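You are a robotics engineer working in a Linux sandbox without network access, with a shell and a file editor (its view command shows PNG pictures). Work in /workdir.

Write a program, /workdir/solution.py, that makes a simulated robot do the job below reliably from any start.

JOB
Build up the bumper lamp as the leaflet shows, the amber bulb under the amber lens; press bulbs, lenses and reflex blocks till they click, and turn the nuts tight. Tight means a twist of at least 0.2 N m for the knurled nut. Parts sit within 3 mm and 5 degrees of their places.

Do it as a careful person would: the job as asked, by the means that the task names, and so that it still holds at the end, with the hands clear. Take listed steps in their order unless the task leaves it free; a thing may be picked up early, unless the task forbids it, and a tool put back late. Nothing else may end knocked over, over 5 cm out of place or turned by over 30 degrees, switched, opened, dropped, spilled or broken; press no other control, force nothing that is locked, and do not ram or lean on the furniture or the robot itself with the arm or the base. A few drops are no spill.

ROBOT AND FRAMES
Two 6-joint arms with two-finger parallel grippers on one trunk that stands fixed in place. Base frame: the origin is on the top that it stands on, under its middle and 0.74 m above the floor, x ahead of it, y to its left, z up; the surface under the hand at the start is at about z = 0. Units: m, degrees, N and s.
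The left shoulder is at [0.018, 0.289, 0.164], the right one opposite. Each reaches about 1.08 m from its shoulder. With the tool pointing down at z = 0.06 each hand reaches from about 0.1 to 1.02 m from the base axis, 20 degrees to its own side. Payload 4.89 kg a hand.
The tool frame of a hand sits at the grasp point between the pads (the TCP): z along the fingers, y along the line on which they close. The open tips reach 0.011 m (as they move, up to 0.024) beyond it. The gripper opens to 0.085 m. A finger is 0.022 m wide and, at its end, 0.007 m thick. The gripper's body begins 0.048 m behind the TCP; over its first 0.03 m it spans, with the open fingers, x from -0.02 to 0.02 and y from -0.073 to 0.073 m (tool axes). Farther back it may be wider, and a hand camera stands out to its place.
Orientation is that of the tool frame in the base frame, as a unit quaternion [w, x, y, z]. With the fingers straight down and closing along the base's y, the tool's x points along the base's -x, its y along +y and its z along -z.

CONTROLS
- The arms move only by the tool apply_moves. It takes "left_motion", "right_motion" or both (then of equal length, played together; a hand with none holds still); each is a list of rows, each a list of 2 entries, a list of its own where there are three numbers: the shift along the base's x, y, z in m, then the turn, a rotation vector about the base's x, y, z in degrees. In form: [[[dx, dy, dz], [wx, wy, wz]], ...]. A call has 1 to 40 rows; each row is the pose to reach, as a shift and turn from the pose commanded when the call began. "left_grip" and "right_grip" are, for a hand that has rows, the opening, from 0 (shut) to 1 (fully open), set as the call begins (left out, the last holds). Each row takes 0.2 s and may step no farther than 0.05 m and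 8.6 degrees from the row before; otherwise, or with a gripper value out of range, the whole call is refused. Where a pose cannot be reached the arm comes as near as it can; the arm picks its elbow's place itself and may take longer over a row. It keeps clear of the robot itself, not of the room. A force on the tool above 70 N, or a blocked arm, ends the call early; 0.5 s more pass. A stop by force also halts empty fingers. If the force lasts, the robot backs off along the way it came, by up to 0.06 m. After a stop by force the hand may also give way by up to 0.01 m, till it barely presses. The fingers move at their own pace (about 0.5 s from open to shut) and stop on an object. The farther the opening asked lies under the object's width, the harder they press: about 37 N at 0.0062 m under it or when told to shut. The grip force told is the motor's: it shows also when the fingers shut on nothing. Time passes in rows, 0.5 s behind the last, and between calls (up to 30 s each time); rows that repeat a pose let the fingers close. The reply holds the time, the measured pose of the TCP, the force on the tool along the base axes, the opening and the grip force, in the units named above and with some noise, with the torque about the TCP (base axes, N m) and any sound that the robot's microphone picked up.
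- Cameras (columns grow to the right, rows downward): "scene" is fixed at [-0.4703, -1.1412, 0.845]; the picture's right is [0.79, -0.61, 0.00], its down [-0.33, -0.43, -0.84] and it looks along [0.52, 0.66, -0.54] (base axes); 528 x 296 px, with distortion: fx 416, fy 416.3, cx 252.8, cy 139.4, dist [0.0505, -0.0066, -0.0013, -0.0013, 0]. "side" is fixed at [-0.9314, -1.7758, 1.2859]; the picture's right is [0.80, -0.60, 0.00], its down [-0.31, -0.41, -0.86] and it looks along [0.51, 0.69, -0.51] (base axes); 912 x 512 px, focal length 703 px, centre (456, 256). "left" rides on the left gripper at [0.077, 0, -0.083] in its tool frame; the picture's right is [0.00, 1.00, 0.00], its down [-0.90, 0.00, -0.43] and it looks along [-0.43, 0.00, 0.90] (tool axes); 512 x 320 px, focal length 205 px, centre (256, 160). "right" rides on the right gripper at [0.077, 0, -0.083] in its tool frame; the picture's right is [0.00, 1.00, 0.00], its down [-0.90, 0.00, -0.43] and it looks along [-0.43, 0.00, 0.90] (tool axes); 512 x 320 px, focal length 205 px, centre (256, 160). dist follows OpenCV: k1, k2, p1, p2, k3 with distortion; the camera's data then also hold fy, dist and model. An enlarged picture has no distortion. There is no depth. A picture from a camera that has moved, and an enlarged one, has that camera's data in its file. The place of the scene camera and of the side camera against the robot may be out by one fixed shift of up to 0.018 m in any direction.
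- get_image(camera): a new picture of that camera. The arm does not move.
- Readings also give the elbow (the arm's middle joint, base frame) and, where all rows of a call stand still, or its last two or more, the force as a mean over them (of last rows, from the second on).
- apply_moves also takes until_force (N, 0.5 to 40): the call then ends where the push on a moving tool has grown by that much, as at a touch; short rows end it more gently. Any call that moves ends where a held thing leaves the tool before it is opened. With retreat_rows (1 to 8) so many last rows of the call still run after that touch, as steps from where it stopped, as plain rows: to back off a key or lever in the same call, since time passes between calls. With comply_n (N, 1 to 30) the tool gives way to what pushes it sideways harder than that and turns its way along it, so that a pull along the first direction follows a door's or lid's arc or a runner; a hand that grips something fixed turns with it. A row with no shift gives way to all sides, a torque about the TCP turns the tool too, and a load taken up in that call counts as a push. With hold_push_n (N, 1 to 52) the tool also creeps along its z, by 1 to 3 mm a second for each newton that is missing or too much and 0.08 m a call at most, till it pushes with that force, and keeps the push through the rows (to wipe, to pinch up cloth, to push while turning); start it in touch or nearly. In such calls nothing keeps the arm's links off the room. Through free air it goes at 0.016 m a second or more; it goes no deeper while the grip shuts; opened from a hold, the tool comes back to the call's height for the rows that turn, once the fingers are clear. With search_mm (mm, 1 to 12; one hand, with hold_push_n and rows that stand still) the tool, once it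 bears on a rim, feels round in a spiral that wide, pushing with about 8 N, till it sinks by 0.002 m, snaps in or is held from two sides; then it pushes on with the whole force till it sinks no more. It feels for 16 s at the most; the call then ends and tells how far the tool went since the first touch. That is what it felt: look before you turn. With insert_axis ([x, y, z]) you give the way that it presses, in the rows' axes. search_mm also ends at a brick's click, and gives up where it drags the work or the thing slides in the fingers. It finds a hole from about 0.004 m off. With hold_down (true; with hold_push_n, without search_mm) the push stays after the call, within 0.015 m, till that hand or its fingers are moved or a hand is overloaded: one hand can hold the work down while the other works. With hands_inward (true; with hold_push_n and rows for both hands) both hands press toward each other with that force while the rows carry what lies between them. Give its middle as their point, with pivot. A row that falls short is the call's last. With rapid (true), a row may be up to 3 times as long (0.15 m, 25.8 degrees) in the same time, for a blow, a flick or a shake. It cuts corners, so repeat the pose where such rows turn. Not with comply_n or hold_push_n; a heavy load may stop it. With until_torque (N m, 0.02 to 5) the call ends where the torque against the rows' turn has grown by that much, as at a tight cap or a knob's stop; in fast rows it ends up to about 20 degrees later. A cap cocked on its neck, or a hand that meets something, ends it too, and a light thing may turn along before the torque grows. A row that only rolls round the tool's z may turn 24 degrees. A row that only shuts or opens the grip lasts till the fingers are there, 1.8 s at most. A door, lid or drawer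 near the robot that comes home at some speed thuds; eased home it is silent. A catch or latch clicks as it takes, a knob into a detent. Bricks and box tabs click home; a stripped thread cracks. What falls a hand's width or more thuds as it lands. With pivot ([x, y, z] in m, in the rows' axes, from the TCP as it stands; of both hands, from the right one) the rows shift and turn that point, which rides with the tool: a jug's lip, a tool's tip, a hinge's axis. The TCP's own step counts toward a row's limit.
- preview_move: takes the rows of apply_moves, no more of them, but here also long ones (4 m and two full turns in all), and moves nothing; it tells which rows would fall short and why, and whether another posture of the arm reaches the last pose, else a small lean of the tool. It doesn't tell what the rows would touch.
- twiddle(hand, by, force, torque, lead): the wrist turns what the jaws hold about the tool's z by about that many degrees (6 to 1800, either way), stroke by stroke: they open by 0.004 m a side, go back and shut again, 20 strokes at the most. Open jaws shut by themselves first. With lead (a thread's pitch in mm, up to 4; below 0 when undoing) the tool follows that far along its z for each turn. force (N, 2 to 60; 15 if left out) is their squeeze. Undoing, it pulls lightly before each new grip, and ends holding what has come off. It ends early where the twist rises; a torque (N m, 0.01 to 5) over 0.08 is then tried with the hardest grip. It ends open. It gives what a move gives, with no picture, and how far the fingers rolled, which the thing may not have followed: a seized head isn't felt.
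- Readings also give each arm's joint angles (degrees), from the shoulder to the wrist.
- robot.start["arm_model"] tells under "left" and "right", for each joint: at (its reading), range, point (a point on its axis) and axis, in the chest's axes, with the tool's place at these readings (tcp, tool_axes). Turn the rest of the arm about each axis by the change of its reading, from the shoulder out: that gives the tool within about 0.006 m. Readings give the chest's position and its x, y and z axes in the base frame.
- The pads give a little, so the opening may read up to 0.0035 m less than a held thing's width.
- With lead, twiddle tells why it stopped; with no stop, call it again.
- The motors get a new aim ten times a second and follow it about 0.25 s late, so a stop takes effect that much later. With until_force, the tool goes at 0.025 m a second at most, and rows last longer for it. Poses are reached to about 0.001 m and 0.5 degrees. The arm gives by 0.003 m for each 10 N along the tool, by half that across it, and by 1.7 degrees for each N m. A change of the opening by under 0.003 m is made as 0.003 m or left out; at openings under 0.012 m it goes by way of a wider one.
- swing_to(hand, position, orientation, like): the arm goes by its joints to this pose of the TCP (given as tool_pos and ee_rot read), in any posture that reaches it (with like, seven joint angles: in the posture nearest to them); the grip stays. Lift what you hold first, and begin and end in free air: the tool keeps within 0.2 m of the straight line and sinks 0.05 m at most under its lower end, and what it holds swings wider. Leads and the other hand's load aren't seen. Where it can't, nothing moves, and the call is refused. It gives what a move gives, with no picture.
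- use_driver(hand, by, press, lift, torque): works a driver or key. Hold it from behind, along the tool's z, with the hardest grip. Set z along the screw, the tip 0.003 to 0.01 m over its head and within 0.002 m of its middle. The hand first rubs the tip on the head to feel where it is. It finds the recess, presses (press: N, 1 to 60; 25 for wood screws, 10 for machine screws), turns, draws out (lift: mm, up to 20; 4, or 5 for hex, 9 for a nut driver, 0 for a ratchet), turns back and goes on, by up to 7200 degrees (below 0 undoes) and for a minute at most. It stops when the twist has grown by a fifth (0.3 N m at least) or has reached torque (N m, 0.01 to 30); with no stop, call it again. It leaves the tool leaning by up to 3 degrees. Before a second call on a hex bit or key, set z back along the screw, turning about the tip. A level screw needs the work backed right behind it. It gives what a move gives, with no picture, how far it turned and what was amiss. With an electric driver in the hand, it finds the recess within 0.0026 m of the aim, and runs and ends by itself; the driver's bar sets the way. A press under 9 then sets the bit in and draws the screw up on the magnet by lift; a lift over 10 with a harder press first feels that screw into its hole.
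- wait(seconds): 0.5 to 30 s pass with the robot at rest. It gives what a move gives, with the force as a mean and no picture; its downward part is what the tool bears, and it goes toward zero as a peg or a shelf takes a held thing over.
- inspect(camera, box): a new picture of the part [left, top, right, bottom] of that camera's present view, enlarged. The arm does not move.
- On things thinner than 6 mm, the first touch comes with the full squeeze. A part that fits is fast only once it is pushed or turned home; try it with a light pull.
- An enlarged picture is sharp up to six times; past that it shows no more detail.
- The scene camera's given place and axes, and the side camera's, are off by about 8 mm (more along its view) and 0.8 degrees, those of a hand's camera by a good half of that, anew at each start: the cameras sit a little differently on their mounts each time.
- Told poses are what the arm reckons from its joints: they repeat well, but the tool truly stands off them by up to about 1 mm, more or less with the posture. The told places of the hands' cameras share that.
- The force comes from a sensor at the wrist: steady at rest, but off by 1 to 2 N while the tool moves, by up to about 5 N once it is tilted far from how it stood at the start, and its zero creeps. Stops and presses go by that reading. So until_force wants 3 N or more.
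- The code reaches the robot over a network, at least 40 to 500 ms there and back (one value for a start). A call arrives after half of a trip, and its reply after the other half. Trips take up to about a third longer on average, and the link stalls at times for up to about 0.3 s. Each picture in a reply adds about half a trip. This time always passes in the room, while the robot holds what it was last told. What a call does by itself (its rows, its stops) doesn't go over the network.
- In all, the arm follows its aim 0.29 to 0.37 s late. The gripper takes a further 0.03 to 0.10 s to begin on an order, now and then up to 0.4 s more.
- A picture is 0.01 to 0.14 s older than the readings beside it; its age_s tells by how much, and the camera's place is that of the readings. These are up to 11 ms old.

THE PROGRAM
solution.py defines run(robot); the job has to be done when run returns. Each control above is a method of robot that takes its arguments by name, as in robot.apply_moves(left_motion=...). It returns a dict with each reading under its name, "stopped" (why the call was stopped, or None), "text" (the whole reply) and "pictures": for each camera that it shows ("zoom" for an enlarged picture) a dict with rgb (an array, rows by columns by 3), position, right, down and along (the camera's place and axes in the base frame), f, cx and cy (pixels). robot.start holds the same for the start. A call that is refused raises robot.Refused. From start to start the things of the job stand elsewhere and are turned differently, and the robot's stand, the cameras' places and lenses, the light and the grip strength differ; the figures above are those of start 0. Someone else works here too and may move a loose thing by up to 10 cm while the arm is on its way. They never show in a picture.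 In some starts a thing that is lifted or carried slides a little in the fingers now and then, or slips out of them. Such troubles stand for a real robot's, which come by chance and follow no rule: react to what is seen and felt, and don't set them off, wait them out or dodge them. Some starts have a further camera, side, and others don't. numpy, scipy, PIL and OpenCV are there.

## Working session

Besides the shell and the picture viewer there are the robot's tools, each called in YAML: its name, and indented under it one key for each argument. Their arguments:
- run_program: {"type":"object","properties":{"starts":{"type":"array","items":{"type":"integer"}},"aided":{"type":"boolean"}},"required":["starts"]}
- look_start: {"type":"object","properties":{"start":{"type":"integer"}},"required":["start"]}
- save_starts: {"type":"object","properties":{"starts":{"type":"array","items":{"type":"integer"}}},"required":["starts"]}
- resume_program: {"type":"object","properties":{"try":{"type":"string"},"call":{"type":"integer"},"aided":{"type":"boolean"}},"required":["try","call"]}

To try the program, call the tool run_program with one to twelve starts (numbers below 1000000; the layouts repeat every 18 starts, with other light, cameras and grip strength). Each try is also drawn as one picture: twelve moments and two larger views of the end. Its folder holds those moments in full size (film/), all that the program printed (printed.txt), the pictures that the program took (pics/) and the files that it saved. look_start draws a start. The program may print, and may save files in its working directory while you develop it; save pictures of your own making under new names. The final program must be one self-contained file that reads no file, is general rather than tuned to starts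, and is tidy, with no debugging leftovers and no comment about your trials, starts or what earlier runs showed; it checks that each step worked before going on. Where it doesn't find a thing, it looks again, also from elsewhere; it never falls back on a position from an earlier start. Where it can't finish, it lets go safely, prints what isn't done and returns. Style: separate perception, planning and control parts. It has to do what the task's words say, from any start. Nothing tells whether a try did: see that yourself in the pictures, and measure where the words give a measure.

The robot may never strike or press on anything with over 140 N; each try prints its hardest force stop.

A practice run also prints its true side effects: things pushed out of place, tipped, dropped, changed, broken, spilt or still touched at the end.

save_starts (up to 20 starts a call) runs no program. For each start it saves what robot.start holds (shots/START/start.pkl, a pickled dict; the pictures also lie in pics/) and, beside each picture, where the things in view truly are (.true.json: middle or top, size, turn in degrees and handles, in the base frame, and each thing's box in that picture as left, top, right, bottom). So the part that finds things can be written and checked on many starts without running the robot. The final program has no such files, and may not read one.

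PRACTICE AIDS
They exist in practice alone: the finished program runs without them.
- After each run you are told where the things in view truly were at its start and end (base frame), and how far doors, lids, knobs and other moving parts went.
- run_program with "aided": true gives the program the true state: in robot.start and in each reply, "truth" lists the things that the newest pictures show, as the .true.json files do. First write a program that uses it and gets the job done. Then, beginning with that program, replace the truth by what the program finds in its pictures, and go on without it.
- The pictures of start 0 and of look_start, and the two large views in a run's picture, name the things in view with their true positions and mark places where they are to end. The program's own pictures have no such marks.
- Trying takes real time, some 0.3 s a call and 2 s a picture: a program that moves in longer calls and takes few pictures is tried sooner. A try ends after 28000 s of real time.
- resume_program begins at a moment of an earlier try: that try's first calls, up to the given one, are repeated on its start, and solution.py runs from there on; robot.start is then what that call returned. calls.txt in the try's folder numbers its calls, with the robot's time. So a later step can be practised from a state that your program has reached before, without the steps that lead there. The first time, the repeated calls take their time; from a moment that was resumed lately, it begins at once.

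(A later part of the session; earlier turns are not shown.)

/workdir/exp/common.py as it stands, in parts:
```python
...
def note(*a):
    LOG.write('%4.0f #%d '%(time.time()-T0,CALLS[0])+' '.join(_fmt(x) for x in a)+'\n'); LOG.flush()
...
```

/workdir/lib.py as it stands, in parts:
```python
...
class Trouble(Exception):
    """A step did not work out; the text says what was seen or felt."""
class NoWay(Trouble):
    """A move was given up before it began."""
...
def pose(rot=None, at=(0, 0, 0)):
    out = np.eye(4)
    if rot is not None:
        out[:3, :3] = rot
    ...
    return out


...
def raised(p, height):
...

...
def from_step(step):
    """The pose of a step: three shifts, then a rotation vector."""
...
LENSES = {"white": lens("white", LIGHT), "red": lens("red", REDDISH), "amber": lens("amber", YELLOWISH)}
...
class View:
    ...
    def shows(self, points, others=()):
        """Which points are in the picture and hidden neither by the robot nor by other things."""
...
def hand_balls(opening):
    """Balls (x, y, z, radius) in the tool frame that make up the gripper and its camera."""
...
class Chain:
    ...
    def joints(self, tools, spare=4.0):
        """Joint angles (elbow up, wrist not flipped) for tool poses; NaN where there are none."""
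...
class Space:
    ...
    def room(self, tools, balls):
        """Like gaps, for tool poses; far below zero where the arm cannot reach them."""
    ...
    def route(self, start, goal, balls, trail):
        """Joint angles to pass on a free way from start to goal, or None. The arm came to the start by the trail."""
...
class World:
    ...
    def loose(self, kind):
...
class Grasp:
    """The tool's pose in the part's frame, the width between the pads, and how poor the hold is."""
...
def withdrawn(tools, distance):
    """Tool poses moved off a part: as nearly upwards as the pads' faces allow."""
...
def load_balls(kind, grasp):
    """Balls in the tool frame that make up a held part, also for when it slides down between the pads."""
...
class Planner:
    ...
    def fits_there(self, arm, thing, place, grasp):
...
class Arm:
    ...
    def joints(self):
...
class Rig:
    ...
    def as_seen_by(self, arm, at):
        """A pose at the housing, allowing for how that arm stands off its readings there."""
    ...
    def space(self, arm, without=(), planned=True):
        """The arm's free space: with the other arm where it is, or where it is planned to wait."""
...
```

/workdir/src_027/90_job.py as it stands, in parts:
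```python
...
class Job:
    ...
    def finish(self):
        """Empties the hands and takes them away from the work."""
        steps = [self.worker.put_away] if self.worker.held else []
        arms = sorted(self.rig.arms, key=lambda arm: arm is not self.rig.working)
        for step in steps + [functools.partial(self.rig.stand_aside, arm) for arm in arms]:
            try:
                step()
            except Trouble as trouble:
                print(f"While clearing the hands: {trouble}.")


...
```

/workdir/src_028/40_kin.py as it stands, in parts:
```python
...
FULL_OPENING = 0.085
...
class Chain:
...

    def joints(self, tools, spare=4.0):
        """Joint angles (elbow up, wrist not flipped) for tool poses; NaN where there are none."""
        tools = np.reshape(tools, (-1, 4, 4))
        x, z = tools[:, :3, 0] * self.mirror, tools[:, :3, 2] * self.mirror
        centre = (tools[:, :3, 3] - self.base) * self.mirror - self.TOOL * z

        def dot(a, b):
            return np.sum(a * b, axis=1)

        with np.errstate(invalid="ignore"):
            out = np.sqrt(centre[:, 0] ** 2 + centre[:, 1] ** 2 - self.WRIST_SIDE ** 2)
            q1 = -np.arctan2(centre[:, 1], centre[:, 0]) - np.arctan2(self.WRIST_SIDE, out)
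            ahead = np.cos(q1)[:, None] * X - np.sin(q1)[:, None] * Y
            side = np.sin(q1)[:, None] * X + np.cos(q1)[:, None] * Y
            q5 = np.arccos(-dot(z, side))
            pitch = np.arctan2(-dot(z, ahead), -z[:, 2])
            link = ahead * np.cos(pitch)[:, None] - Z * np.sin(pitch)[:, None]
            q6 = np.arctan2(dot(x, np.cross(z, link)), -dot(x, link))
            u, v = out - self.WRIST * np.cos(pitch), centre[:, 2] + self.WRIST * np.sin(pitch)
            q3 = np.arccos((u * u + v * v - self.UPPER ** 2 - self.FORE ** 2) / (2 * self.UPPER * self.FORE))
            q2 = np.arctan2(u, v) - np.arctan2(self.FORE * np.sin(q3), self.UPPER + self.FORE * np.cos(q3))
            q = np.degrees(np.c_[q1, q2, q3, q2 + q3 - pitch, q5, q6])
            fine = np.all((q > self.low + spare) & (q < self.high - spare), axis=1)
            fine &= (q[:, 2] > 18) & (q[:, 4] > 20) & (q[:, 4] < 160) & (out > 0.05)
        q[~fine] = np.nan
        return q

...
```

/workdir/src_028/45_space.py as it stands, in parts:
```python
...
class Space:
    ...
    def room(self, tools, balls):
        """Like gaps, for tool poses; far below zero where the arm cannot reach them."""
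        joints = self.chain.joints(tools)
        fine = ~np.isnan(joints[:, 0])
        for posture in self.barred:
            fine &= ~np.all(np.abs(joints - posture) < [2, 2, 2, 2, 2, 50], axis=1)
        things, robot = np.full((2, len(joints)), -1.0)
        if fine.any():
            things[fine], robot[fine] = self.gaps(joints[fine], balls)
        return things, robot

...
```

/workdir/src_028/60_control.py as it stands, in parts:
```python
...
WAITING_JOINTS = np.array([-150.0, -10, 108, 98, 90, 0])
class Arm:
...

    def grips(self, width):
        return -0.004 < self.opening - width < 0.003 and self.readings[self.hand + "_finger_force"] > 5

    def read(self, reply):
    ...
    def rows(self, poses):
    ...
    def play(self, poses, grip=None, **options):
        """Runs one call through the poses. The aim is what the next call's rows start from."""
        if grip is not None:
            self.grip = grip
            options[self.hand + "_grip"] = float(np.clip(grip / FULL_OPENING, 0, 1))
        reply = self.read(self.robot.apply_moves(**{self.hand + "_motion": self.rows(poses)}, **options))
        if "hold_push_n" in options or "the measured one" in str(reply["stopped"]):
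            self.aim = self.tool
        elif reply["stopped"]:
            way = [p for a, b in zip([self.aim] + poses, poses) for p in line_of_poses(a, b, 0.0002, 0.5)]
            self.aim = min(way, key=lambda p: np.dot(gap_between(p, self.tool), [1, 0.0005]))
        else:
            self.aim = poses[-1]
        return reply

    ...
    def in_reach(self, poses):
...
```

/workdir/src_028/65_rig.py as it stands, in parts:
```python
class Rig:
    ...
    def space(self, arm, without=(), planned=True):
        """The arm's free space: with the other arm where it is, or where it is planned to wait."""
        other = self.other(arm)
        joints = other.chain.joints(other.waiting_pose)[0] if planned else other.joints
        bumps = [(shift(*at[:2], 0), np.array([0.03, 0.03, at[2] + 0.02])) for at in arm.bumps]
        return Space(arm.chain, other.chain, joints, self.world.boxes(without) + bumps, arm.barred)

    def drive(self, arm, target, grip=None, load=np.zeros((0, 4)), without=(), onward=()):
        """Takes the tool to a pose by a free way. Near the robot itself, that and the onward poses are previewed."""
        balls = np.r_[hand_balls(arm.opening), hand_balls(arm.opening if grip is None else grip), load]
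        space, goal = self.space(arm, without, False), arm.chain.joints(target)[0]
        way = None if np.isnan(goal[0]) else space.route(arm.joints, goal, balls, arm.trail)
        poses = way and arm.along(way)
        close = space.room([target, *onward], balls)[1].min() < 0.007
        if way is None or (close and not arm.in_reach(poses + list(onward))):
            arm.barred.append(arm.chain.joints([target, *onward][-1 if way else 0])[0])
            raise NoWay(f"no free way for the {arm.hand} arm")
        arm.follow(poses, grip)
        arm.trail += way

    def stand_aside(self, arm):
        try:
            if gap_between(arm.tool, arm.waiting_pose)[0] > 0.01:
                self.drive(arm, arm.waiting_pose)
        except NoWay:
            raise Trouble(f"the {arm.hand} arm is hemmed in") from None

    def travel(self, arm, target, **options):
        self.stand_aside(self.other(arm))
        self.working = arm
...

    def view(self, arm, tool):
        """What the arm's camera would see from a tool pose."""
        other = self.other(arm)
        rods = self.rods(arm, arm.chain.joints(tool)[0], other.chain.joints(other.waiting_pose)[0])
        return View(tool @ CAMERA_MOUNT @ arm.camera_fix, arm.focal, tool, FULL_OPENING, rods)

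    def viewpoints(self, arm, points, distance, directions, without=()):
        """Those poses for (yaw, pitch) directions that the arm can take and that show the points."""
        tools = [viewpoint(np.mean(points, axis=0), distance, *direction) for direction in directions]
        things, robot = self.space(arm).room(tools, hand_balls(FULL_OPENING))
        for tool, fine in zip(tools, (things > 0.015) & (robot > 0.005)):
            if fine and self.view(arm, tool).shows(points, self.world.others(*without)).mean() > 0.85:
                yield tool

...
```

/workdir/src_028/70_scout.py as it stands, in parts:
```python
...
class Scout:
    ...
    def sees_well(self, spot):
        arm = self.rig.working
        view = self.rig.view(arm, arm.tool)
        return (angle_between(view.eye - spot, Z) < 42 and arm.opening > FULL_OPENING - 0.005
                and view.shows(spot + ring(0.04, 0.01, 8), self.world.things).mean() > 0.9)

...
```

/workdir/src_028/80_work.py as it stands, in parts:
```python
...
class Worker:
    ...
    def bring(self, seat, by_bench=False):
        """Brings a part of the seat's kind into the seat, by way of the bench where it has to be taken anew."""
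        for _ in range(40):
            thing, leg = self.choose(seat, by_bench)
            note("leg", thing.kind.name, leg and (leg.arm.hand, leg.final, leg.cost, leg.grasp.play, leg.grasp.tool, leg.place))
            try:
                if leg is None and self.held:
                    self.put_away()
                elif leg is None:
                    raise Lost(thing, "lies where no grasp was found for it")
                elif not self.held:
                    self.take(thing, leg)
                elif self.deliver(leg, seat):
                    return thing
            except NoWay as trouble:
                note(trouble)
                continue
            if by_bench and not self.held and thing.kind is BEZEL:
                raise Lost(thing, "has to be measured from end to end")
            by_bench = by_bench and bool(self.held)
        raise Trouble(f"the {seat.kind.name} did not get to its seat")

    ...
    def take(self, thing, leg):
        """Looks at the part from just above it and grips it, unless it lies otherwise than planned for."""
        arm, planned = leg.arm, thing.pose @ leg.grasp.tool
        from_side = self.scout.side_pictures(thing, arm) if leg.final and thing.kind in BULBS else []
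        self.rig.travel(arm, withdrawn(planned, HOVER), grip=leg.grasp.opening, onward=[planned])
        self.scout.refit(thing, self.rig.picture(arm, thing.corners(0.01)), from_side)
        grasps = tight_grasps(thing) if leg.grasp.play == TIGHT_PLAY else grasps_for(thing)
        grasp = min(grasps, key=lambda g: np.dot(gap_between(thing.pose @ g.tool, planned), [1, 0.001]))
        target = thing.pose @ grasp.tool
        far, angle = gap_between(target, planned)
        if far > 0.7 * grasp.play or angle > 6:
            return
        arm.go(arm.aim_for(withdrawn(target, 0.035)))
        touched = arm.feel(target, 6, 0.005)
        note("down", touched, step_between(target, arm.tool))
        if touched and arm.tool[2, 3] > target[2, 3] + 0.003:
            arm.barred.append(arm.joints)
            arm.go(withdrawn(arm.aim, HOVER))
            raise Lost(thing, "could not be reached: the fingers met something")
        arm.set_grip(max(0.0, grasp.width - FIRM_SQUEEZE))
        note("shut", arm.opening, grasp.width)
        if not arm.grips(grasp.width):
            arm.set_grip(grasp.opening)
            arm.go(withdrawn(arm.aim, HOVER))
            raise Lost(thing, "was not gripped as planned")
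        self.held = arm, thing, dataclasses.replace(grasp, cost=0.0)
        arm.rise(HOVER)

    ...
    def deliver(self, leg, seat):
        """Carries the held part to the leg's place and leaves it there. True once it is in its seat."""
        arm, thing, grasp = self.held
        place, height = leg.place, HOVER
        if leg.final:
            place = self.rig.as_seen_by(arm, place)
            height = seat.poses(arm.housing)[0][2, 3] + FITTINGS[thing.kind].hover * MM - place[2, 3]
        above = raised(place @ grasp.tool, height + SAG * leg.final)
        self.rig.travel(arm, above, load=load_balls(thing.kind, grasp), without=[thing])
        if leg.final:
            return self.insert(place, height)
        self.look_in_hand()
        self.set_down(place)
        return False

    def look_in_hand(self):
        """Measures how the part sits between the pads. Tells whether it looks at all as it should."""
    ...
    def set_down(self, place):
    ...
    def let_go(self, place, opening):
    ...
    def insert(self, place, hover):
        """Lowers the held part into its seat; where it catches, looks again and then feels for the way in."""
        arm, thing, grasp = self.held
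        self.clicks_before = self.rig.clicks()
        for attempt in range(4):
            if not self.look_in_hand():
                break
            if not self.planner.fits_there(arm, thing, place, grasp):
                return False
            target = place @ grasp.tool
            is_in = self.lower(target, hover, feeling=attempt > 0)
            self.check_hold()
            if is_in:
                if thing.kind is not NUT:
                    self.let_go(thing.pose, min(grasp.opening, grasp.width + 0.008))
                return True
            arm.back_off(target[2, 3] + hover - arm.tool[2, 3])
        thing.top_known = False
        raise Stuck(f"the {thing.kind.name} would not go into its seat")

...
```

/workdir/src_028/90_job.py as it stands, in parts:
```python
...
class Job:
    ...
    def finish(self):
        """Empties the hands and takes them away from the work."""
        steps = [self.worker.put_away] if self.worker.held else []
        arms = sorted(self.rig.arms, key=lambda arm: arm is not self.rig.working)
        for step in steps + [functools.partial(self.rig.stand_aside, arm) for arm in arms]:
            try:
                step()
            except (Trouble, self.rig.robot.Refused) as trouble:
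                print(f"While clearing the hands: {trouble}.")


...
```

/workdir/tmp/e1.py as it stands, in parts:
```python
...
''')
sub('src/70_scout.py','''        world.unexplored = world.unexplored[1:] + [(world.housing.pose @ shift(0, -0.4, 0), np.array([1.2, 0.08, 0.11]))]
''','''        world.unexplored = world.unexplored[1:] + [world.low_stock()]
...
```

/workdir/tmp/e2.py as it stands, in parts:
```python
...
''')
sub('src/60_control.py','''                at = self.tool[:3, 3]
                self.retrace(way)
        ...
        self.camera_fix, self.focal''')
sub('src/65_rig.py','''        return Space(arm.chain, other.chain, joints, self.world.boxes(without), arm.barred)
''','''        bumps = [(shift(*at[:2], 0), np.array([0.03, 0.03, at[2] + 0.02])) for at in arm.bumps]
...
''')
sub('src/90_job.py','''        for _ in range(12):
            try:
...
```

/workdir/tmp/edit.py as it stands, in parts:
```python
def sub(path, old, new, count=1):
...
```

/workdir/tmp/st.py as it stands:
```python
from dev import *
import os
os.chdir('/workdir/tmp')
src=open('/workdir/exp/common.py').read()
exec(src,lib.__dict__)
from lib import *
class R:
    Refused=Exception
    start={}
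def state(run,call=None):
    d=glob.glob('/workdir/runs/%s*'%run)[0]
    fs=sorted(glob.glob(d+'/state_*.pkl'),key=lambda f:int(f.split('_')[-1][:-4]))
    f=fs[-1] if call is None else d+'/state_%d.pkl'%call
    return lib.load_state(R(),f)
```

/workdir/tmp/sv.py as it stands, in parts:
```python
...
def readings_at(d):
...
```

run_program:
  starts: [51,127,129,130,133,142]
  aided: true

```text
start 51: the program ran to its end; ended at 742 s after 289 calls; force stops 0; side effects: none; picture: runs/028_start51/film.png
truly, at the start (base frame, m): chrome reflector middle [0.103, -0.061, 0.01], turned -131.0 degrees; chrome reflector middle [0.152, -0.229, 0.01], turned -114.0 degrees; chrome reflector middle [0.175, 0.085, 0.01], turned -147.0 degrees; lamp bezel middle [0.349, -0.209, 0.018], turned -90.0 degrees; amber bulb middle [0.38, 0.002, 0.01], turned 127.0 degrees; clear bulb middle [0.223, 0.23, 0.01], turned 68.0 degrees; clear bulb middle [0.372, 0.232, 0.01], turned 28.0 degrees; amber lamp lens middle [0.465, -0.632, 0.022], turned 94.0 degrees; red lamp lens middle [0.199, -0.532, 0.022], turned -134.0 degrees; white lamp lens middle [0.254, -0.762, 0.022], turned -134.0 degrees; red reflex block middle [0.387, -0.542, 0.013], turned -102.0 degrees; red reflex block middle [0.101, -0.704, 0.013], turned -70.0 degrees; knurled nut middle [0.298, -0.662, 0.008], turned -114.0 degrees; knurled nut middle [0.094, -0.639, 0.008], turned 108.0 degrees; leaflet middle [0.569, -0.209, 0.133], turned -79.0 degrees; bulb stand middle [0.315, 0.07, 0.008], turned -90.0 degrees
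truly, at the end (base frame, m): chrome reflector middle [0.251, -0.187, 0.034], turned -90.0 degrees; chrome reflector middle [0.25, -0.315, 0.034], turned -90.0 degrees; chrome reflector middle [0.251, -0.251, 0.034], turned -90.0 degrees; lamp bezel middle [0.349, -0.209, 0.018], turned -90.0 degrees; amber bulb middle [0.25, -0.186, 0.049], turned 92.0 degrees; clear bulb middle [0.25, -0.314, 0.049], turned 91.0 degrees; clear bulb middle [0.25, -0.25, 0.049], turned 91.0 degrees; amber lamp lens middle [0.465, -0.632, 0.022], turned 94.0 degrees; red lamp lens middle [0.199, -0.532, 0.022], turned -134.0 degrees; white lamp lens middle [0.08, -0.161, 0.027], turned 1.0 degrees; red reflex block middle [0.387, -0.542, 0.013], turned -102.0 degrees; red reflex block middle [0.101, -0.704, 0.013], turned -70.0 degrees; knurled nut middle [0.298, -0.662, 0.008], turned -114.0 degrees; knurled nut middle [0.094, -0.639, 0.008], turned 108.0 degrees
While fitting the clear bulb: the clear bulb is not where it was.
While fitting the white lens: the white lens did not get to its seat.
While fitting the white lens: the white lens did not get to its seat.
While fitting the white lens: the white lens did not get to its seat.
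While fitting the white lens: the white lens did not get to its seat.
While fitting the white lens: the white lens did not get to its seat.
While fitting the white lens: the white lens did not get to its seat.
While fitting the white lens: the white lens did not get to its seat.
While fitting the white lens: the white lens did not get to its seat.
While fitting the white lens: the white lens did not get to its seat.
While fitting the white lens: the white lens did not get to its seat.
While fitting the white lens: the white lens did not get to its seat.
While fitting the white lens: the white lens did not get to its seat.
Stopped: the white lens could not be fitted. Not fitted: white lens, red lens, amber lens, reflex block, reflex block, bezel, nut, nut.

start 127: the program ran to its end; ended at 1469 s after 472 calls; force stops 0; side effects: none; picture: runs/028_start127/film.png
truly, at the start (base frame, m): chrome reflector middle [0.133, 0.24, 0.01], turned 3.0 degrees; chrome reflector middle [0.437, 0.401, 0.01], turned 136.0 degrees; chrome reflector middle [0.179, 0.464, 0.01], turned 152.0 degrees; lamp bezel middle [0.415, -0.031, 0.012], turned 81.0 degrees; amber bulb middle [0.376, 0.315, 0.01], turned 174.0 degrees; clear bulb middle [0.251, 0.583, 0.01], turned -114.0 degrees; clear bulb middle [0.376, 0.493, 0.01], turned 22.0 degrees; amber lamp lens middle [0.281, -0.327, 0.022], turned 22.0 degrees; red lamp lens middle [0.088, 0.119, 0.022], turned -172.0 degrees; white lamp lens middle [0.396, -0.271, 0.022], turned 116.0 degrees; red reflex block middle [0.296, -0.107, 0.013], turned 64.0 degrees; red reflex block middle [0.183, -0.121, 0.013], turned 49.0 degrees; knurled nut middle [0.192, -0.059, 0.008], turned -108.0 degrees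; knurled nut middle [0.092, -0.215, 0.008], turned 31.0 degrees; spray can middle [0.665, 0.71, 0.1], turned -96.0 degrees; leaflet middle [0.592, 0.077, 0.133], turned -88.0 degrees
truly, at the end (base frame, m): chrome reflector middle [0.25, 0.086, 0.034], turned 90.0 degrees; chrome reflector middle [0.25, 0.15, 0.034], turned 90.0 degrees; chrome reflector middle [0.25, 0.214, 0.034], turned 90.0 degrees; lamp bezel middle [0.25, 0.149, 0.036], turned -90.0 degrees; amber bulb middle [0.25, 0.214, 0.049], turned -88.0 degrees; clear bulb middle [0.25, 0.15, 0.049], turned -89.0 degrees; clear bulb middle [0.25, 0.086, 0.049], turned -91.0 degrees; amber lamp lens middle [0.25, 0.214, 0.051], turned -90.0 degrees; red lamp lens middle [0.25, 0.15, 0.051], turned 90.0 degrees; white lamp lens middle [0.25, 0.086, 0.051], turned -90.0 degrees; red reflex block middle [0.25, 0.041, 0.037], turned 90.0 degrees; red reflex block middle [0.25, 0.259, 0.037], turned 91.0 degrees; knurled nut middle [0.25, 0.0, 0.05], turned 77.0 degrees; knurled nut middle [0.25, 0.3, 0.049], turned -133.0 degrees
The lamp is built up.

start 129: the program crashed; ended at 160 s after 64 calls; force stops 0; side effects: none; picture: runs/028_start129/film.png
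truly, at the start (base frame, m): chrome reflector middle [0.435, 0.647, 0.01], turned 13.0 degrees; chrome reflector middle [0.254, 0.727, 0.01], turned -81.0 degrees; chrome reflector middle [0.397, 0.502, 0.01], turned 20.0 degrees; lamp bezel middle [0.37, 0.25, 0.018], turned -90.0 degrees; amber bulb middle [0.319, 0.461, 0.01], turned 167.0 degrees; clear bulb middle [0.22, 0.528, 0.01], turned -76.0 degrees; clear bulb middle [0.332, 0.694, 0.01], turned -131.0 degrees; amber lamp lens middle [0.337, -0.154, 0.022], turned 156.0 degrees; red lamp lens middle [0.238, -0.048, 0.022], turned 72.0 degrees; white lamp lens middle [0.021, -0.193, 0.022], turned -81.0 degrees; red reflex block middle [0.265, -0.254, 0.013], turned 46.0 degrees; red reflex block middle [0.328, -0.03, 0.013], turned -86.0 degrees; knurled nut middle [0.44, 0.031, 0.008], turned -35.0 degrees; knurled nut middle [0.25, 0.027, 0.008], turned -6.0 degrees; leaflet middle [0.592, 0.18, 0.133], turned -96.0 degrees; bezel rest middle [0.37, 0.25, 0.006], turned -90.0 degrees
truly, at the end (base frame, m): chrome reflector middle [0.435, 0.647, 0.01], turned 13.0 degrees; chrome reflector middle [0.254, 0.727, 0.01], turned -81.0 degrees; chrome reflector middle [0.397, 0.502, 0.01], turned 20.0 degrees; lamp bezel middle [0.37, 0.25, 0.018], turned -90.0 degrees; amber bulb middle [0.319, 0.461, 0.01], turned 167.0 degrees; clear bulb middle [0.22, 0.528, 0.01], turned -76.0 degrees; clear bulb middle [0.332, 0.694, 0.01], turned -131.0 degrees; amber lamp lens middle [0.337, -0.154, 0.022], turned 156.0 degrees; red lamp lens middle [0.238, -0.048, 0.022], turned 72.0 degrees; white lamp lens middle [0.021, -0.193, 0.022], turned -81.0 degrees; red reflex block middle [0.265, -0.254, 0.013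], turned 46.0 degrees; red reflex block middle [0.328, -0.03, 0.013], turned -86.0 degrees; knurled nut middle [0.44, 0.031, 0.008], turned -35.0 degrees; knurled nut middle [0.25, 0.027, 0.008], turned -6.0 degrees
solution.py:502: RuntimeWarning: invalid value encountered in cast
  counts = (np.linalg.norm(ends - starts, axis=1) / radii * 1.5).astype(int) + 2
Traceback (most recent call last):
  File "solution.py", line 2591, in run
    try: _run(Spy(robot)); note('END')
         ~~~~^^^^^^^^^^^^
  File "solution.py", line 2516, in run
    job.begin()
    ~~~~~~~~~^^
  File "solution.py", line 2584, in _begin2
    _begin(self); save_state(self.rig)
    ~~~~~~^^^^^^
  File "solution.py", line 2474, in begin
    self.scout.explore()
    ~~~~~~~~~~~~~~~~~~^^
  File "solution.py", line 2001, in explore
    self.identify(survey)
    ~~~~~~~~~~~~~^^^^^^^^
  File "solution.py", line 2053, in identify
    visited.append(next((spot for spot in spots if self.sees_well(spot)), spots[0]))
                   ~~~~^^^^^^^^^^^^^^^^^^^^^^^^^^^^^^^^^^^^^^^^^^^^^^^^^^^^^^^^^^^^
  File "solution.py", line 2053, in <genexpr>
    visited.append(next((spot for spot in spots if self.sees_well(spot)), spots[0]))
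                                                   ~~~~~~~~~~~~~~^^^^^^
  File "solution.py", line 2060, in sees_well
    and view.shows(spot + ring(0.04, 0.01, 8), self.world.things).mean() > 0.9)
        ~~~~~~~~~~^^^^^^^^^^^^^^^^^^^^^^^^^^^^^^^^^^^^^^^^^^^^^^^
  File "solution.py", line 497, in shows
    seen[seen] = self._past_rods(points[seen] - self.eye)
                 ~~~~~~~~~~~~~~~^^^^^^^^^^^^^^^^^^^^^^^^^
  File "solution.py", line 503, in _past_rods
    beads = np.concatenate([np.linspace(*rod) for rod in zip(starts, ends, counts)]) - self.eye
                            ~~~~~~~~~~~^^^^^^
ValueError: Number of samples, -9223372036854775806, must be non-negative.

start 130: the program ran to its end; ended at 1666 s after 496 calls; force stops 0; side effects: none; picture: runs/028_start130/film.png
truly, at the start (base frame, m): chrome reflector middle [0.335, 0.662, 0.01], turned -67.0 degrees; chrome reflector middle [0.237, 0.58, 0.01], turned -91.0 degrees; chrome reflector middle [0.19, 0.468, 0.01], turned -87.0 degrees; lamp bezel middle [0.362, 0.199, 0.017], turned 100.0 degrees; amber bulb middle [0.384, 0.525, 0.01], turned -68.0 degrees; clear bulb middle [0.103, 0.534, 0.01], turned -162.0 degrees; clear bulb middle [0.431, 0.427, 0.01], turned 50.0 degrees; amber lamp lens middle [0.296, -0.316, 0.022], turned 129.0 degrees; red lamp lens middle [0.297, -0.204, 0.022], turned 121.0 degrees; white lamp lens middle [0.056, -0.161, 0.022], turned 115.0 degrees; red reflex block middle [0.395, -0.334, 0.013], turned 75.0 degrees; red reflex block middle [0.117, -0.064, 0.013], turned 175.0 degrees; knurled nut middle [0.261, -0.081, 0.008], turned 61.0 degrees; knurled nut middle [0.556, -0.093, 0.008], turned -79.0 degrees; bezel rest middle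 [0.379, 0.166, 0.006], turned -95.0 degrees; leaflet middle [0.592, 0.225, 0.133], turned -89.0 degrees
truly, at the end (base frame, m): chrome reflector middle [0.25, 0.086, 0.034], turned 90.0 degrees; chrome reflector middle [0.25, 0.15, 0.034], turned -90.0 degrees; chrome reflector middle [0.25, 0.214, 0.034], turned -90.0 degrees; lamp bezel middle [0.251, 0.15, 0.036], turned -90.0 degrees; amber bulb middle [0.25, 0.214, 0.049], turned -90.0 degrees; clear bulb middle [0.25, 0.086, 0.049], turned -89.0 degrees; clear bulb middle [0.25, 0.15, 0.049], turned -90.0 degrees; amber lamp lens middle [0.25, 0.214, 0.051], turned -90.0 degrees; red lamp lens middle [0.25, 0.15, 0.051], turned -90.0 degrees; white lamp lens middle [0.25, 0.086, 0.051], turned 90.0 degrees; red reflex block middle [0.25, 0.259, 0.037], turned -90.0 degrees; red reflex block middle [0.25, 0.041, 0.037], turned 90.0 degrees; knurled nut middle [0.25, 0.0, 0.05], turned -151.0 degrees; knurled nut middle [0.25, 0.3, 0.049], turned -1.0 degrees
The lamp is built up.

start 133: the program ran to its end; ended at 1357 s after 444 calls; force stops 0; side effects: none; picture: runs/028_start133/film.png
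truly, at the start (base frame, m): chrome reflector middle [0.32, 0.318, 0.01], turned -122.0 degrees; chrome reflector middle [0.042, 0.234, 0.01], turned -33.0 degrees; chrome reflector middle [0.139, 0.239, 0.01], turned 89.0 degrees; lamp bezel middle [0.417, -0.09, 0.015], turned 92.0 degrees; amber bulb middle [0.328, 0.114, 0.01], turned 34.0 degrees; clear bulb middle [0.242, 0.208, 0.01], turned -111.0 degrees; clear bulb middle [0.383, 0.23, 0.012], turned 139.0 degrees; amber lamp lens middle [0.231, -0.498, 0.022], turned 9.0 degrees; red lamp lens middle [0.372, -0.313, 0.022], turned 97.0 degrees; white lamp lens middle [0.021, -0.267, 0.022], turned 8.0 degrees; red reflex block middle [0.263, -0.317, 0.013], turned -108.0 degrees; red reflex block middle [0.317, -0.585, 0.013], turned -170.0 degrees; knurled nut middle [0.444, -0.491, 0.008], turned -43.0 degrees; knurled nut middle [0.264, -0.39, 0.008], turned -52.0 degrees; leaflet middle [0.575, -0.047, 0.133], turned -93.0 degrees; bulb stand middle [0.418, 0.206, 0.008], turned -95.0 degrees
truly, at the end (base frame, m): chrome reflector middle [0.25, 0.014, 0.034], turned 90.0 degrees; chrome reflector middle [0.25, -0.05, 0.034], turned -90.0 degrees; chrome reflector middle [0.25, -0.115, 0.034], turned -90.0 degrees; lamp bezel middle [0.25, -0.05, 0.036], turned -90.0 degrees; clear bulb middle [0.25, -0.114, 0.049], turned -90.0 degrees; amber lamp lens middle [0.25, 0.014, 0.051], turned 90.0 degrees; red lamp lens middle [0.25, -0.05, 0.051], turned 90.0 degrees; white lamp lens middle [0.25, -0.114, 0.051], turned -90.0 degrees; red reflex block middle [0.25, -0.159, 0.037], turned 91.0 degrees; red reflex block middle [0.25, 0.059, 0.037], turned 90.0 degrees; knurled nut middle [0.25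, 0.1, 0.05], turned 41.0 degrees; knurled nut middle [0.25, -0.2, 0.05], turned 159.0 degrees
The lamp is built up.

start 142: the program ran to its end; ended at 1437 s after 452 calls; force stops 0; side effects: none; picture: runs/028_start142/film.png
truly, at the start (base frame, m): chrome reflector middle [0.258, 0.351, 0.01], turned 95.0 degrees; chrome reflector middle [0.409, 0.391, 0.01], turned -137.0 degrees; chrome reflector middle [0.069, 0.253, 0.01], turned -90.0 degrees; lamp bezel middle [0.357, 0.015, 0.018], turned 75.0 degrees; amber bulb middle [0.138, 0.204, 0.01], turned -27.0 degrees; clear bulb middle [0.146, 0.058, 0.01], turned 107.0 degrees; clear bulb middle [0.326, 0.296, 0.012], turned -34.0 degrees; amber lamp lens middle [0.353, -0.453, 0.022], turned 2.0 degrees; red lamp lens middle [0.374, -0.286, 0.022], turned 172.0 degrees; white lamp lens middle [0.01, -0.168, 0.022], turned -30.0 degrees; red reflex block middle [0.097, -0.202, 0.013], turned 69.0 degrees; red reflex block middle [0.174, -0.221, 0.013], turned -60.0 degrees; knurled nut middle [0.14, -0.02, 0.008], turned 32.0 degrees; knurled nut middle [0.322, -0.2, 0.008], turned 33.0 degrees; leaflet middle [0.591, 0.011, 0.133], turned -82.0 degrees; bezel rest middle [0.35, 0.029, 0.006], turned -91.0 degrees
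truly, at the end (base frame, m): chrome reflector middle [0.25, 0.049, 0.034], turned -90.0 degrees; chrome reflector middle [0.25, 0.114, 0.034], turned 90.0 degrees; lamp bezel middle [0.25, 0.049, 0.036], turned 90.0 degrees; clear bulb middle [0.25, -0.014, 0.049], turned -90.0 degrees; clear bulb middle [0.25, 0.05, 0.049], turned 89.0 degrees; amber lamp lens middle [0.25, 0.114, 0.051], turned -90.0 degrees; red lamp lens middle [0.25, 0.05, 0.051], turned -90.0 degrees; white lamp lens middle [0.25, -0.014, 0.051], turned 90.0 degrees; red reflex block middle [0.25, 0.159, 0.037], turned 90.0 degrees; red reflex block middle [0.25, -0.059, 0.037], turned 90.0 degrees; knurled nut middle [0.25, -0.1, 0.05], turned -93.0 degrees; knurled nut middle [0.25, 0.2, 0.049], turned -71.0 degrees
While fitting the white lens: the white lens is not where it was.
The lamp is built up.
```

```bash
cd /workdir/runs/028_start51; grep -n -A32 "===== white lens" log.txt | grep -v -E " down False| shut |STATE| spot " | cut -c1-200; grep -E "refit|TROUBLE" log.txt | sed -n 4,12p | cut -c1-150
```

```text
134: 573 #241 ===== white lens -64
135- 581 #245 refit white lens 0.6055 1 [0.2 0.1 -0.4 -0.3 -0.4 0.1]
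136- 581 #245 ripple white lens 1 -0.0001755
137- 585 #248 refit white lens 0.67 1 [-0.4 -0.9 0.5 0.1 -0.2 0.1]
138- 585 #248 ripple white lens -1 0.01772
139- 588 #248 leg white lens (right False 20.2 0.006 [0.0 20.4 0.0 -0.0 -127.3 127.3] [220.0 -760.0 21.6 76.0 -57.6 -57.6])
140- 592 #250 refit white lens 0.8939 1 [0.7 0.7 -0.0 0.0 0.1 -0.0]
143- 598 #254 leg white lens (right False 19.97 0.006 [0.0 20.4 0.0 -0.0 -127.3 127.3] [220.0 -760.0 21.6 76.0 -57.7 -57.7])
144- 603 #256 in hand 0.7409 0.7875 [0.8 0.2 0.1 0.1 0.0 -0.0]
145- 608 #259 set down True [0.3 0.2 1.3 0.2 -0.1 -0.2]
146- 613 #261 leg white lens (right False 11.69 0.006 [0.0 13.4 13.4 100.8 100.8 -41.8] [220.0 -760.0 26.8 0.0 0.0 90.0])
147- 617 #263 refit white lens 0.9785 1 [0.6 0.1 0.5 0.0 0.0 -0.2]
150- 624 #267 leg white lens (right False 9.879 0.006 [0.0 13.4 13.4 100.8 100.8 -41.8] [220.0 -760.0 26.8 0.0 0.0 90.0])
151- 634 #270 in hand 0.8821 0.7833 [0.1 0.6 -0.0 -0.1 -0.0 0.2]
152- 639 #273 set down True [0.1 -0.2 0.6 0.1 -0.2 0.4]
153- 641 #275 leg white lens (right True 0.6691 0.006 [0.0 0.0 19.0 127.3 127.3 -0.0] [249.0 -314.3 51.2 -0.1 0.1 -89.9])
154- 643 #277 refit white lens 0.7171 1 [0.2 -0.1 0.3 0.0 0.3 0.3]
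157- 648 #281 leg white lens (right True 0.4573 0.006 [0.0 0.0 19.0 127.3 127.3 -0.0] [249.0 -314.3 51.2 -0.1 0.1 -89.9])
158- 648 #281 no free way for the right arm
159- 648 #281 leg white lens (right True 0.4573 0.006 [0.0 0.0 19.0 127.3 127.3 -0.0] [249.0 -314.3 51.2 -0.1 0.1 -89.9])
160- 648 #281 no free way for the right arm
161- 648 #281 leg white lens (right True 0.4573 0.006 [0.0 0.0 19.0 127.3 127.3 -0.0] [249.0 -314.3 51.2 -0.1 0.1 -89.9])
162- 648 #281 no free way for the right arm
163- 648 #281 leg white lens (right True 0.4573 0.006 [0.0 0.0 19.0 127.3 127.3 -0.0] [249.0 -314.3 51.2 -0.1 0.1 -89.9])
164- 648 #281 no free way for the right arm
165- 648 #281 leg white lens (right True 0.4573 0.006 [0.0 0.0 19.0 127.3 127.3 -0.0] [249.0 -314.3 51.2 -0.1 0.1 -89.9])
166- 648 #281 no free way for the right arm
 350 #127 refit reflector 0.8852 1 [0.4 0.5 0.1 -0.1 -0.0 -0.3]
 377 #144 refit clear bulb 0.9658 1 [-0.6 -0.4 0.2 0.3 0.0 0.2]
 419 #166 refit clear bulb 0.03504 1 [-2.7 -2.7 -0.0 10.4 -21.8 -3.8]
 419 #166 TROUBLE the clear bulb is not where it was
 430 #173 refit clear bulb 0.965 1 [-0.6 -0.1 0.2 -0.2 0.7 0.1]
 483 #197 refit amber bulb 0.8885 1 [-0.6 -1.1 0.2 143.1 105.6 0.4]
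 519 #215 refit amber bulb 0.9625 1 [0.5 0.5 0.3 -0.0 0.1 -0.1]
 581 #245 refit white lens 0.6055 1 [0.2 0.1 -0.4 -0.3 -0.4 0.1]
 585 #248 refit white lens 0.67 1 [-0.4 -0.9 0.5 0.1 -0.2 0.1]
```

```bash
cd /workdir/runs/028_start51; grep -A1 -E "^#(27[5-9]|28[0-9]) " replies.txt | sed -E 's/left_[a-z_ ]*: [^|]*\|//g; s/chest[^|]*\|//g' | cut -c1-420 | tail -22; grep -v "no free way" log.txt | sed -n '158,$p' | cut -d' ' -f3- | sort | uniq -c | sort -rn | head -5 | cut -c1-200
```

```text
   time_s: 702.6 |         right_tool_pos: [0.22, -0.761, 0.0807] | right_ee_rot: [-0.003, 0.002, 1.0, 0.002] | right_force: [0.3, 1.1, 1.2] | right_ft_torque: [-0.21, 0.02, 0.05] | right_opening: 0.072 | right_finger_force: 0.1 | right_joint angles: [-85.4, -4.9, 0.0, 137.3, 132.2, 90.4, -85.2] | right_elbow: [0.0638, -0.384, 0.588] | right joints allow a turn about the tool's z of: [260.0, -90.0] |  chest axes: [[1
#279 apply_moves {'right_motion': 7, 'until_force': 6}
   time_s: 705.0 |         right_tool_pos: [0.22, -0.7594, 0.0457] | right_ee_rot: [-0.004, -0.003, 1.0, 0.002] | right_force: [0.2, 0.1, 1.1] | right_ft_torque: [-0.06, 0.02, 0.04] | right_opening: 0.072 | right_finger_force: 0.1 | right_joint angles: [-85.4, 0.1, 0.0, 140.0, 139.9, 90.4, -85.7] | right_elbow: [0.0669, -0.42, 0.5891] | right joints allow a turn about the tool's z of: [260.0, -90.0] |  chest axes: [[
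#280 apply_moves {'right_motion': 1, 'right_grip': 0.6294117647058823}
   time_s: 707.0 |          right_tool_pos: [0.22, -0.7593, 0.0459] | right_ee_rot: [-0.003, -0.005, 1.0, -0.001] | right_force: [0.6, 0.0, 1.8] | right_mean force: [0.25, 0.32, 1.8] | right_ft_torque: [-0.04, 0.02, 0.03] | right_opening: 0.0601 | right_finger_force: 39.6 | right_joint angles: [-85.4, 0.0, 0.0, 140.2, 140.3, 90.4, -86.0] | right_elbow: [0.0668, -0.4191, 0.589] | right joints allow a turn about the to
#281 apply_moves {'right_motion': 2}
   time_s: 708.4 |         right_tool_pos: [0.2201, -0.7594, 0.0959] | right_ee_rot: [-0.004, -0.005, 1.0, -0.001] | right_force: [0.7, 0.6, 0.1] | right_ft_torque: [-0.14, 0.08, 0.01] | right_opening: 0.0601 | right_finger_force: 39.6 | right_joint angles: [-85.4, -7.1, 0.0, 136.4, 129.4, 90.5, -86.0] | right_elbow: [0.0629, -0.367, 0.5859] | right joints allow a turn about the tool's z of: [260.0, -90.0] |  chest a
#282 apply_moves {'right_motion': 28}
   time_s: 725.4 |         right_tool_pos: [0.0798, -0.1603, 0.0953] | right_ee_rot: [0.001, 0.704, 0.71, 0.001] | right_force: [0.4, 1.0, 0.9] | right_ft_torque: [-0.19, 0.05, 0.04] | right_opening: 0.0601 | right_finger_force: 39.3 | right_joint angles: [54.8, -31.0, 0.0, 150.2, 119.2, 90.1, 144.3] | right_elbow: [-0.072, -0.5951, 0.528] | right joints allow a turn about the tool's z of: [30.0, -320.0] |  chest axe
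#283 inspect {'camera': 'right', 'box': [131, 125, 379, 279]}
#284 apply_moves {'right_motion': 1}
   time_s: 727.4 |         right_tool_pos: [0.0801, -0.16, 0.0858] | right_ee_rot: [-0.002, 0.703, 0.711, -0.001] | right_force: [0.7, 0.4, 0.7] | right_ft_torque: [-0.11, 0.08, 0.04] | right_opening: 0.0601 | right_finger_force: 39.2 | right_joint angles: [54.3, -29.8, 0.0, 151.3, 121.3, 89.7, 143.7] | right_elbow: [-0.0691, -0.587, 0.533] | right joints allow a turn about the tool's z of: [30.0, -310.0] |  chest ax
#285 apply_moves {'right_motion': 7, 'until_force': 4}
   time_s: 729.8 |         right_tool_pos: [0.0802, -0.1604, 0.0527] | right_ee_rot: [0.001, 0.704, 0.71, 0.0] | right_force: [0.4, 0.3, 1.0] | right_ft_torque: [-0.11, 0.03, 0.05] | right_opening: 0.0601 | right_finger_force: 39.4 | right_joint angles: [54.8, -23.8, 0.0, 155.0, 131.2, 90.2, 144.2] | right_elbow: [-0.0451, -0.556, 0.5529] | right joints allow a turn about the tool's z of: [30.0, -320.0] |  chest axes
#286 apply_moves {'right_motion': 6, 'until_force': 4}
   time_s: 731.7 |         right_tool_pos: [0.0799, -0.1604, 0.0462] | right_ee_rot: [0.001, 0.704, 0.71, 0.0] | right_force: [0.2, 0.4, 2.5] | right_ft_torque: [-0.08, 0.05, 0.05] | right_opening: 0.0601 | right_finger_force: 39.9 | right_joint angles: [54.7, -22.4, 0.0, 155.7, 133.3, 90.1, 144.2] | right_elbow: [-0.0391, -0.548, 0.557] | right joints allow a turn about the tool's z of: [30.0, -310.0] |   stopped in
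#287 apply_moves {'right_motion': 1, 'right_grip': 0.8470588235294116}
   time_s: 733.1 |          right_tool_pos: [0.0799, -0.1604, 0.0462] | right_ee_rot: [0.001, 0.701, 0.713, 0.0] | right_force: [-0.1, 0.6, 1.8] | right_mean force: [0.05, 0.55, 1.61] | right_ft_torque: [-0.14, -0.02, 0.03] | right_opening: 0.072 | right_finger_force: 0.0 | right_joint angles: [54.7, -22.4, 0.0, 155.7, 133.3, 90.1, 143.7] | right_elbow: [-0.0391, -0.548, 0.557] | right joints allow a turn about the t
#288 apply_moves {'right_motion': 2}
   time_s: 734.5 |         right_tool_pos: [0.0799, -0.1603, 0.096] | right_ee_rot: [0.001, 0.701, 0.713, 0.001] | right_force: [0.4, 1.3, 0.0] | right_ft_torque: [-0.24, 0.02, 0.01] | right_opening: 0.072 | right_finger_force: 0.1 | right_joint angles: [54.7, -31.1, 0.0, 150.1, 119.0, 90.1, 143.7] | right_elbow: [-0.0729, -0.5951, 0.5281] | right joints allow a turn about the tool's z of: [30.0, -310.0] |  chest axe
#289 apply_moves {'right_motion': 32}
   time_s: 742.0 |         right_tool_pos: [-0.2319, -0.7428, 0.2862] | right_ee_rot: [-0.002, 0.966, 0.258, -0.001] | right_force: [0.5, 1.0, 0.1] | right_ft_torque: [-0.17, 0.03, 0.02] | right_opening: 0.072 | right_finger_force: 0.2 | right_joint angles: [-149.9, -10.1, 0.0, 108.1, 98.1, 90.3, 0.2] | right_elbow: [0.128, -0.389, 0.5819] | right joints allow a turn about the tool's z of: [170.0, -170.0] |  chest ax
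    474 #281 leg white lens (right True 0.4573 0.006 [0.0 0.0 19.0 127.3 127.3 -0.0] [249.0 -314.3 51.2 -0.1 0.1 -89.9])
     12 #281 TROUBLE the white lens did not get to its seat
      1 #289 END
      1 #286 set down True [-0.0 -0.0 1.0 -0.1 -0.1 -0.1]
      1 #283 in hand 0.7351 0.7917 [0.4 0.1 -0.6 -0.0 -0.0 0.1]
```

```bash
cd /workdir/tmp; cat > t37.py <<'E'
from sv import *
rig=state('028_start51',241); R=readings_at('/workdir/runs/028_start51'); rig.readings.update(R[281]); arm=rig.arms[1]; arm.aim=arm.tool
thing=rig.world.loose(LENSES['white'])[0]
g=Grasp(from_step(np.array([0,0,.019,127.28,127.28,0])),.06)
place=rig.as_seen_by(arm,from_step(np.array([.249,-.3143,.0512,-.1,.1,-89.9])))
print(arm.chain.low,arm.chain.high)
for h in (0.003,.05,.064,.076):
    t=raised(place@g.tool,h); print(h,arm.chain.joints(t),arm.chain.joints(t,0),rig.space(arm,[thing],False).room([t],np.r_[hand_balls(.06),load_balls(thing.kind,g)]))
balls=np.r_[hand_balls(.06),load_balls(thing.kind,g)]
sp=rig.space(arm,[thing],False); goal=arm.chain.joints(t)[0]
t0=time.time(); print(sp.route(arm.joints,goal,balls,[]),time.time()-t0)
E
python3 t37.py; grep -c preview ../runs/028_start51/replies.txt
```

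```text
[-170.  -95.    2.  -66. -170. -175.] [170. 112. 164. 273. 170. 175.]
0.003 [[nan nan nan nan nan nan]] [[ -8.7  -41.9  156.81 114.79  89.99 171.39]] (array([-1.]), array([-1.]))
0.05 [[nan nan nan nan nan nan]] [[ -8.7  -46.63 150.45 103.7   89.99 171.39]] (array([-1.]), array([-1.]))
0.064 [[nan nan nan nan nan nan]] [[ -8.7  -47.43 148.5  100.95  89.99 171.39]] (array([-1.]), array([-1.]))
0.076 [[nan nan nan nan nan nan]] [[ -8.7  -47.95 146.82  98.74  89.99 171.39]] (array([-1.]), array([-1.]))
0Traceback (most recent call last):
  File "/workdir/tmp/t37.py", line 11, in <module>
    t0=time.time(); print(sp.route(arm.joints,goal,balls,[]),time.time()-t0)
                          ~~~~~~~~^^^^^^^^^^^^^^^^^^^^^^^^^^
  File "/workdir/lib.py", line 1320, in route
    if free(start, goal):
       ~~~~^^^^^^^^^^^^^
  File "/workdir/lib.py", line 1309, in free
    way = joint_line(a, b)
  File "/workdir/lib.py", line 1357, in joint_line
    return np.linspace(a, b, int(np.max(np.abs(b - a) / [1.2, 1.2, 1.5, 3, 3, 5])) + 4)
                             ~~~^^^^^^^^^^^^^^^^^^^^^^^^^^^^^^^^^^^^^^^^^^^^^^^^^^
ValueError: cannot convert float NaN to integer
```

```bash
cd /workdir/tmp; cat > e3.py <<'E'
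from edit import *
sub('src/40_kin.py','''    def joints(self, tools, spare=4.0):
        """Joint angles (elbow up, wrist not flipped) for tool poses; NaN where there are none."""''',
'''    def joints(self, tools, spare=1.5):
        """Joint angles (elbow up, wrist not flipped) for tool poses; NaN where they are not that far within range."""''')
sub('src/40_kin.py','''            fine &= (q[:, 2] > 18) & (q[:, 4] > 20) & (q[:, 4] < 160) & (out > 0.05)''',
'''            fine &= (q[:, 2] > 14 + spare) & (np.abs(q[:, 4] - 90) < 74 - spare) & (out > 0.04 + 0.0025 * spare)''')
sub('src/45_space.py','''        joints = self.chain.joints(tools)
        fine =''','''        joints = self.chain.joints(tools, spare=4.0)
        fine =''')
sub('src/65_rig.py','''        if way is None or (close and not arm.in_reach(poses + list(onward))):
            arm.barred.append(arm.chain.joints([target, *onward][-1 if way else 0])[0])
''','''        if way is None or (close and not arm.in_reach(poses + list(onward))):
''')
sub('src/65_rig.py','''    def view(self, arm, tool):
        """What the arm's camera would see from a tool pose."""
        other = self.other(arm)
        rods = self.rods(arm, arm.chain.joints(tool)[0], other.chain.joints(other.waiting_pose)[0])
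''','''    def view(self, arm, joints):
        """What the arm's camera would see from a posture."""
        tool, rods = arm.chain.tool(joints)[0], self.rods(arm, joints, WAITING_JOINTS)
''')
sub('src/65_rig.py','''            if fine and self.view(arm, tool).shows(points, self.world.others(*without)).mean() > 0.85:
''','''            if fine and self.view(arm, arm.chain.joints(tool)[0]).shows(points, others).mean() > 0.85:
''')
sub('src/65_rig.py','''        things, robot = self.space(arm).room(tools, hand_balls(FULL_OPENING))
''','''        things, robot = self.space(arm).room(tools, hand_balls(FULL_OPENING))
        others = self.world.others(*without)
''')
sub('src/65_rig.py','''        joints = other.chain.joints(other.waiting_pose)[0] if planned else other.joints
''','''        joints = WAITING_JOINTS if planned else other.joints
''')
sub('src/70_scout.py','self.rig.view(arm, arm.tool)','self.rig.view(arm, arm.joints)')
sub('src/60_control.py','''        reply = self.read(self.robot.apply_moves(**{self.hand + "_motion": self.rows(poses)}, **options))
''','''        try:
            reply = self.read(self.robot.apply_moves(**{self.hand + "_motion": self.rows(poses)}, **options))
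        except self.robot.Refused as refusal:
            self.aim = self.tool
            raise Trouble(f"a move of the {self.hand} arm was refused: {refusal}") from None
''')
sub('src/60_control.py','''    def grips(self, width):''','''    def bar(self, tool):
        """Keeps plans away from a tool pose."""
        self.barred.append(self.chain.joints(tool)[0])

    def grips(self, width):''')
sub('src/80_work.py','''            except NoWay as trouble:
                note(trouble)
                continue
''','''            except NoWay:
                note("no way")
                leg.arm.bar(withdrawn((leg.place if self.held else thing.pose) @ leg.grasp.tool, 0.003))
                continue
''')
sub('src/80_work.py','''            arm.barred.append(arm.joints)
''','''            arm.bar(arm.tool)
''')
sub('src/80_work.py','''            if not self.planner.fits_there(arm, thing, place, grasp):
                return False
''','''            if not self.planner.fits_there(arm, thing, place, grasp):
                raise NoWay(f"the hand has no room at the seat as it now holds the {thing.kind.name}")
''')
sub('src/80_work.py','''                    self.let_go(thing.pose, min(grasp.opening, grasp.width + 0.008))
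                return True
''','''                    self.let_go(thing.pose, min(grasp.opening, grasp.width + 0.008))
                return
''')
sub('src/80_work.py','''        """Carries the held part to the leg's place and leaves it there. True once it is in its seat."""''',
'''        """Carries the held part to the leg's place and leaves it there."""''')
sub('src/80_work.py','''        if leg.final:
            return self.insert(place, height)
        self.look_in_hand()
        self.set_down(place)
        return False
''','''        if leg.final:
            self.insert(place, height)
        else:
            self.look_in_hand()
            self.set_down(place)
''')
sub('src/80_work.py','''                elif self.deliver(leg, seat):
                    return thing
''','''                else:
                    self.deliver(leg, seat)
                    if leg.final:
                        return thing
''')
sub('src/90_job.py','''            except (Trouble, self.rig.robot.Refused) as trouble:''','''            except Trouble as trouble:''')
E
python3 e3.py; grep -n "barred" ../src/*.py; ls ../shots | tr '\n' ' '; python3 - <<'E'
import json,glob
f=sorted(glob.glob('/workdir/shots/0/pics/*true.json'))[0]; print(f); print(open(f).read()[:1200])
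E
grep -A1 -E "twiddle|preview" ../runs/028_start127/replies.txt | sed -E 's/(left|right)_[a-z_ ]*: [^|]*\|//g; s/chest[^|]*\|//g' | cut -c1-300 | head -12
```

```text
../src/45_space.py:18:    def __init__(self, chain, other_chain, other_joints, boxes, barred):
../src/45_space.py:19:        self.chain, self.boxes, self.barred = chain, list(boxes), barred
../src/45_space.py:59:        for posture in self.barred:
../src/60_control.py:19:        self.trail, self.barred = [], []  # the postures that it came by, and those to which no way was found
../src/60_control.py:48:        self.barred.append(self.chain.joints(tool)[0])
../src/65_rig.py:30:        return Space(arm.chain, other.chain, joints, self.world.boxes(without) + bumps, arm.barred)
../src/90_job.py:30:            arm.barred.clear()
0 1 10 11 12 13 14 15 16 17 2 3 4 5 6 7 8 9 /workdir/shots/0/pics/000_left.true.json
{"time_s": 0.0, "things": [{"name": "chrome reflector", "centre": [0.157, 0.263, 0.01], "size": [0.052, 0.035, 0.02], "yaw": -166.0, "tilt": 0, "foot_top_z": [0.0, 0.02]}, {"name": "chrome reflector", "centre": [0.413, 0.12, 0.01], "size": [0.052, 0.035, 0.02], "yaw": 53.0, "tilt": 0, "foot_top_z": [0.0, 0.02], "box": [235, 0, 278, 38]}, {"name": "lamp bezel", "centre": [0.401, -0.132, 0.015], "size": [0.336, 0.058, 0.012], "yaw": 93.0, "tilt": 11, "foot_top_z": [0.0, 0.03], "box": [0, 0, 202, 32]}, {"name": "amber bulb", "centre": [0.123, 0.023, 0.01], "size": [0.02, 0.02, 0.042], "yaw": -84.0, "tilt": 90, "foot_top_z": [-0.003, 0.022]}, {"name": "clear bulb", "centre": [0.092, -0.191, 0.01], "size": [0.02, 0.02, 0.042], "yaw": 85.0, "tilt": 90, "foot_top_z": [-0.003, 0.022]}, {"name": "clear bulb", "centre": [0.397, 0.294, 0.01], "size": [0.02, 0.02, 0.042], "yaw": -18.0, "tilt": 90, "foot_top_z": [-0.003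, 0.022], "box": [362, 0, 393, 9]}, {"name": "amber lamp lens", "centre": [0.261, -0.672, 0.022], "size": [0.06, 0.043, 0.054], "yaw": 151.0, "tilt": 90, "foot_top_z": [0.0, 0.043]}, {"name": "red lamp lens", "centre": [0.451, -0.424, 0.022], "size": [0.06, 0.043, 0.054], "yaw": 
#113 preview_move {'right_motion': 40}
   right hand would fall short: row 39, 40 (row 39: the arm would meet the robot's body; short by 0.004 m and 0.0 degrees; another posture of the arm reaches the last pose)
#114 preview_move {'right_motion': 40}
   right hand would fall short: row 38, 39, 40 (row 38: joint 6 at its end (1 is at the shoulder); short by 0.026 m and 122.0 degrees; another posture of the arm reaches the last pose)
#115 preview_move {'right_motion': 40}
   right hand would fall short: row 37, 38, 39, 40 (row 37: joint 6 at its end (1 is at the shoulder); short by 0.013 m and 132.0 degrees; another posture of the arm reaches the last pose)
#116 preview_move {'right_motion': 40}
   right hand would fall short: row 40 (row 40: the arm would meet the robot's body; short by 0.039 m and 0.0 degrees; another posture of the arm reaches the last pose)
#117 preview_move {'left_motion': 16}
   every row is in reach
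--
#443 twiddle {'hand': 'right', 'by': 900, 'force': 15, 'torque': 0.32, 'lead': 1.0}
```

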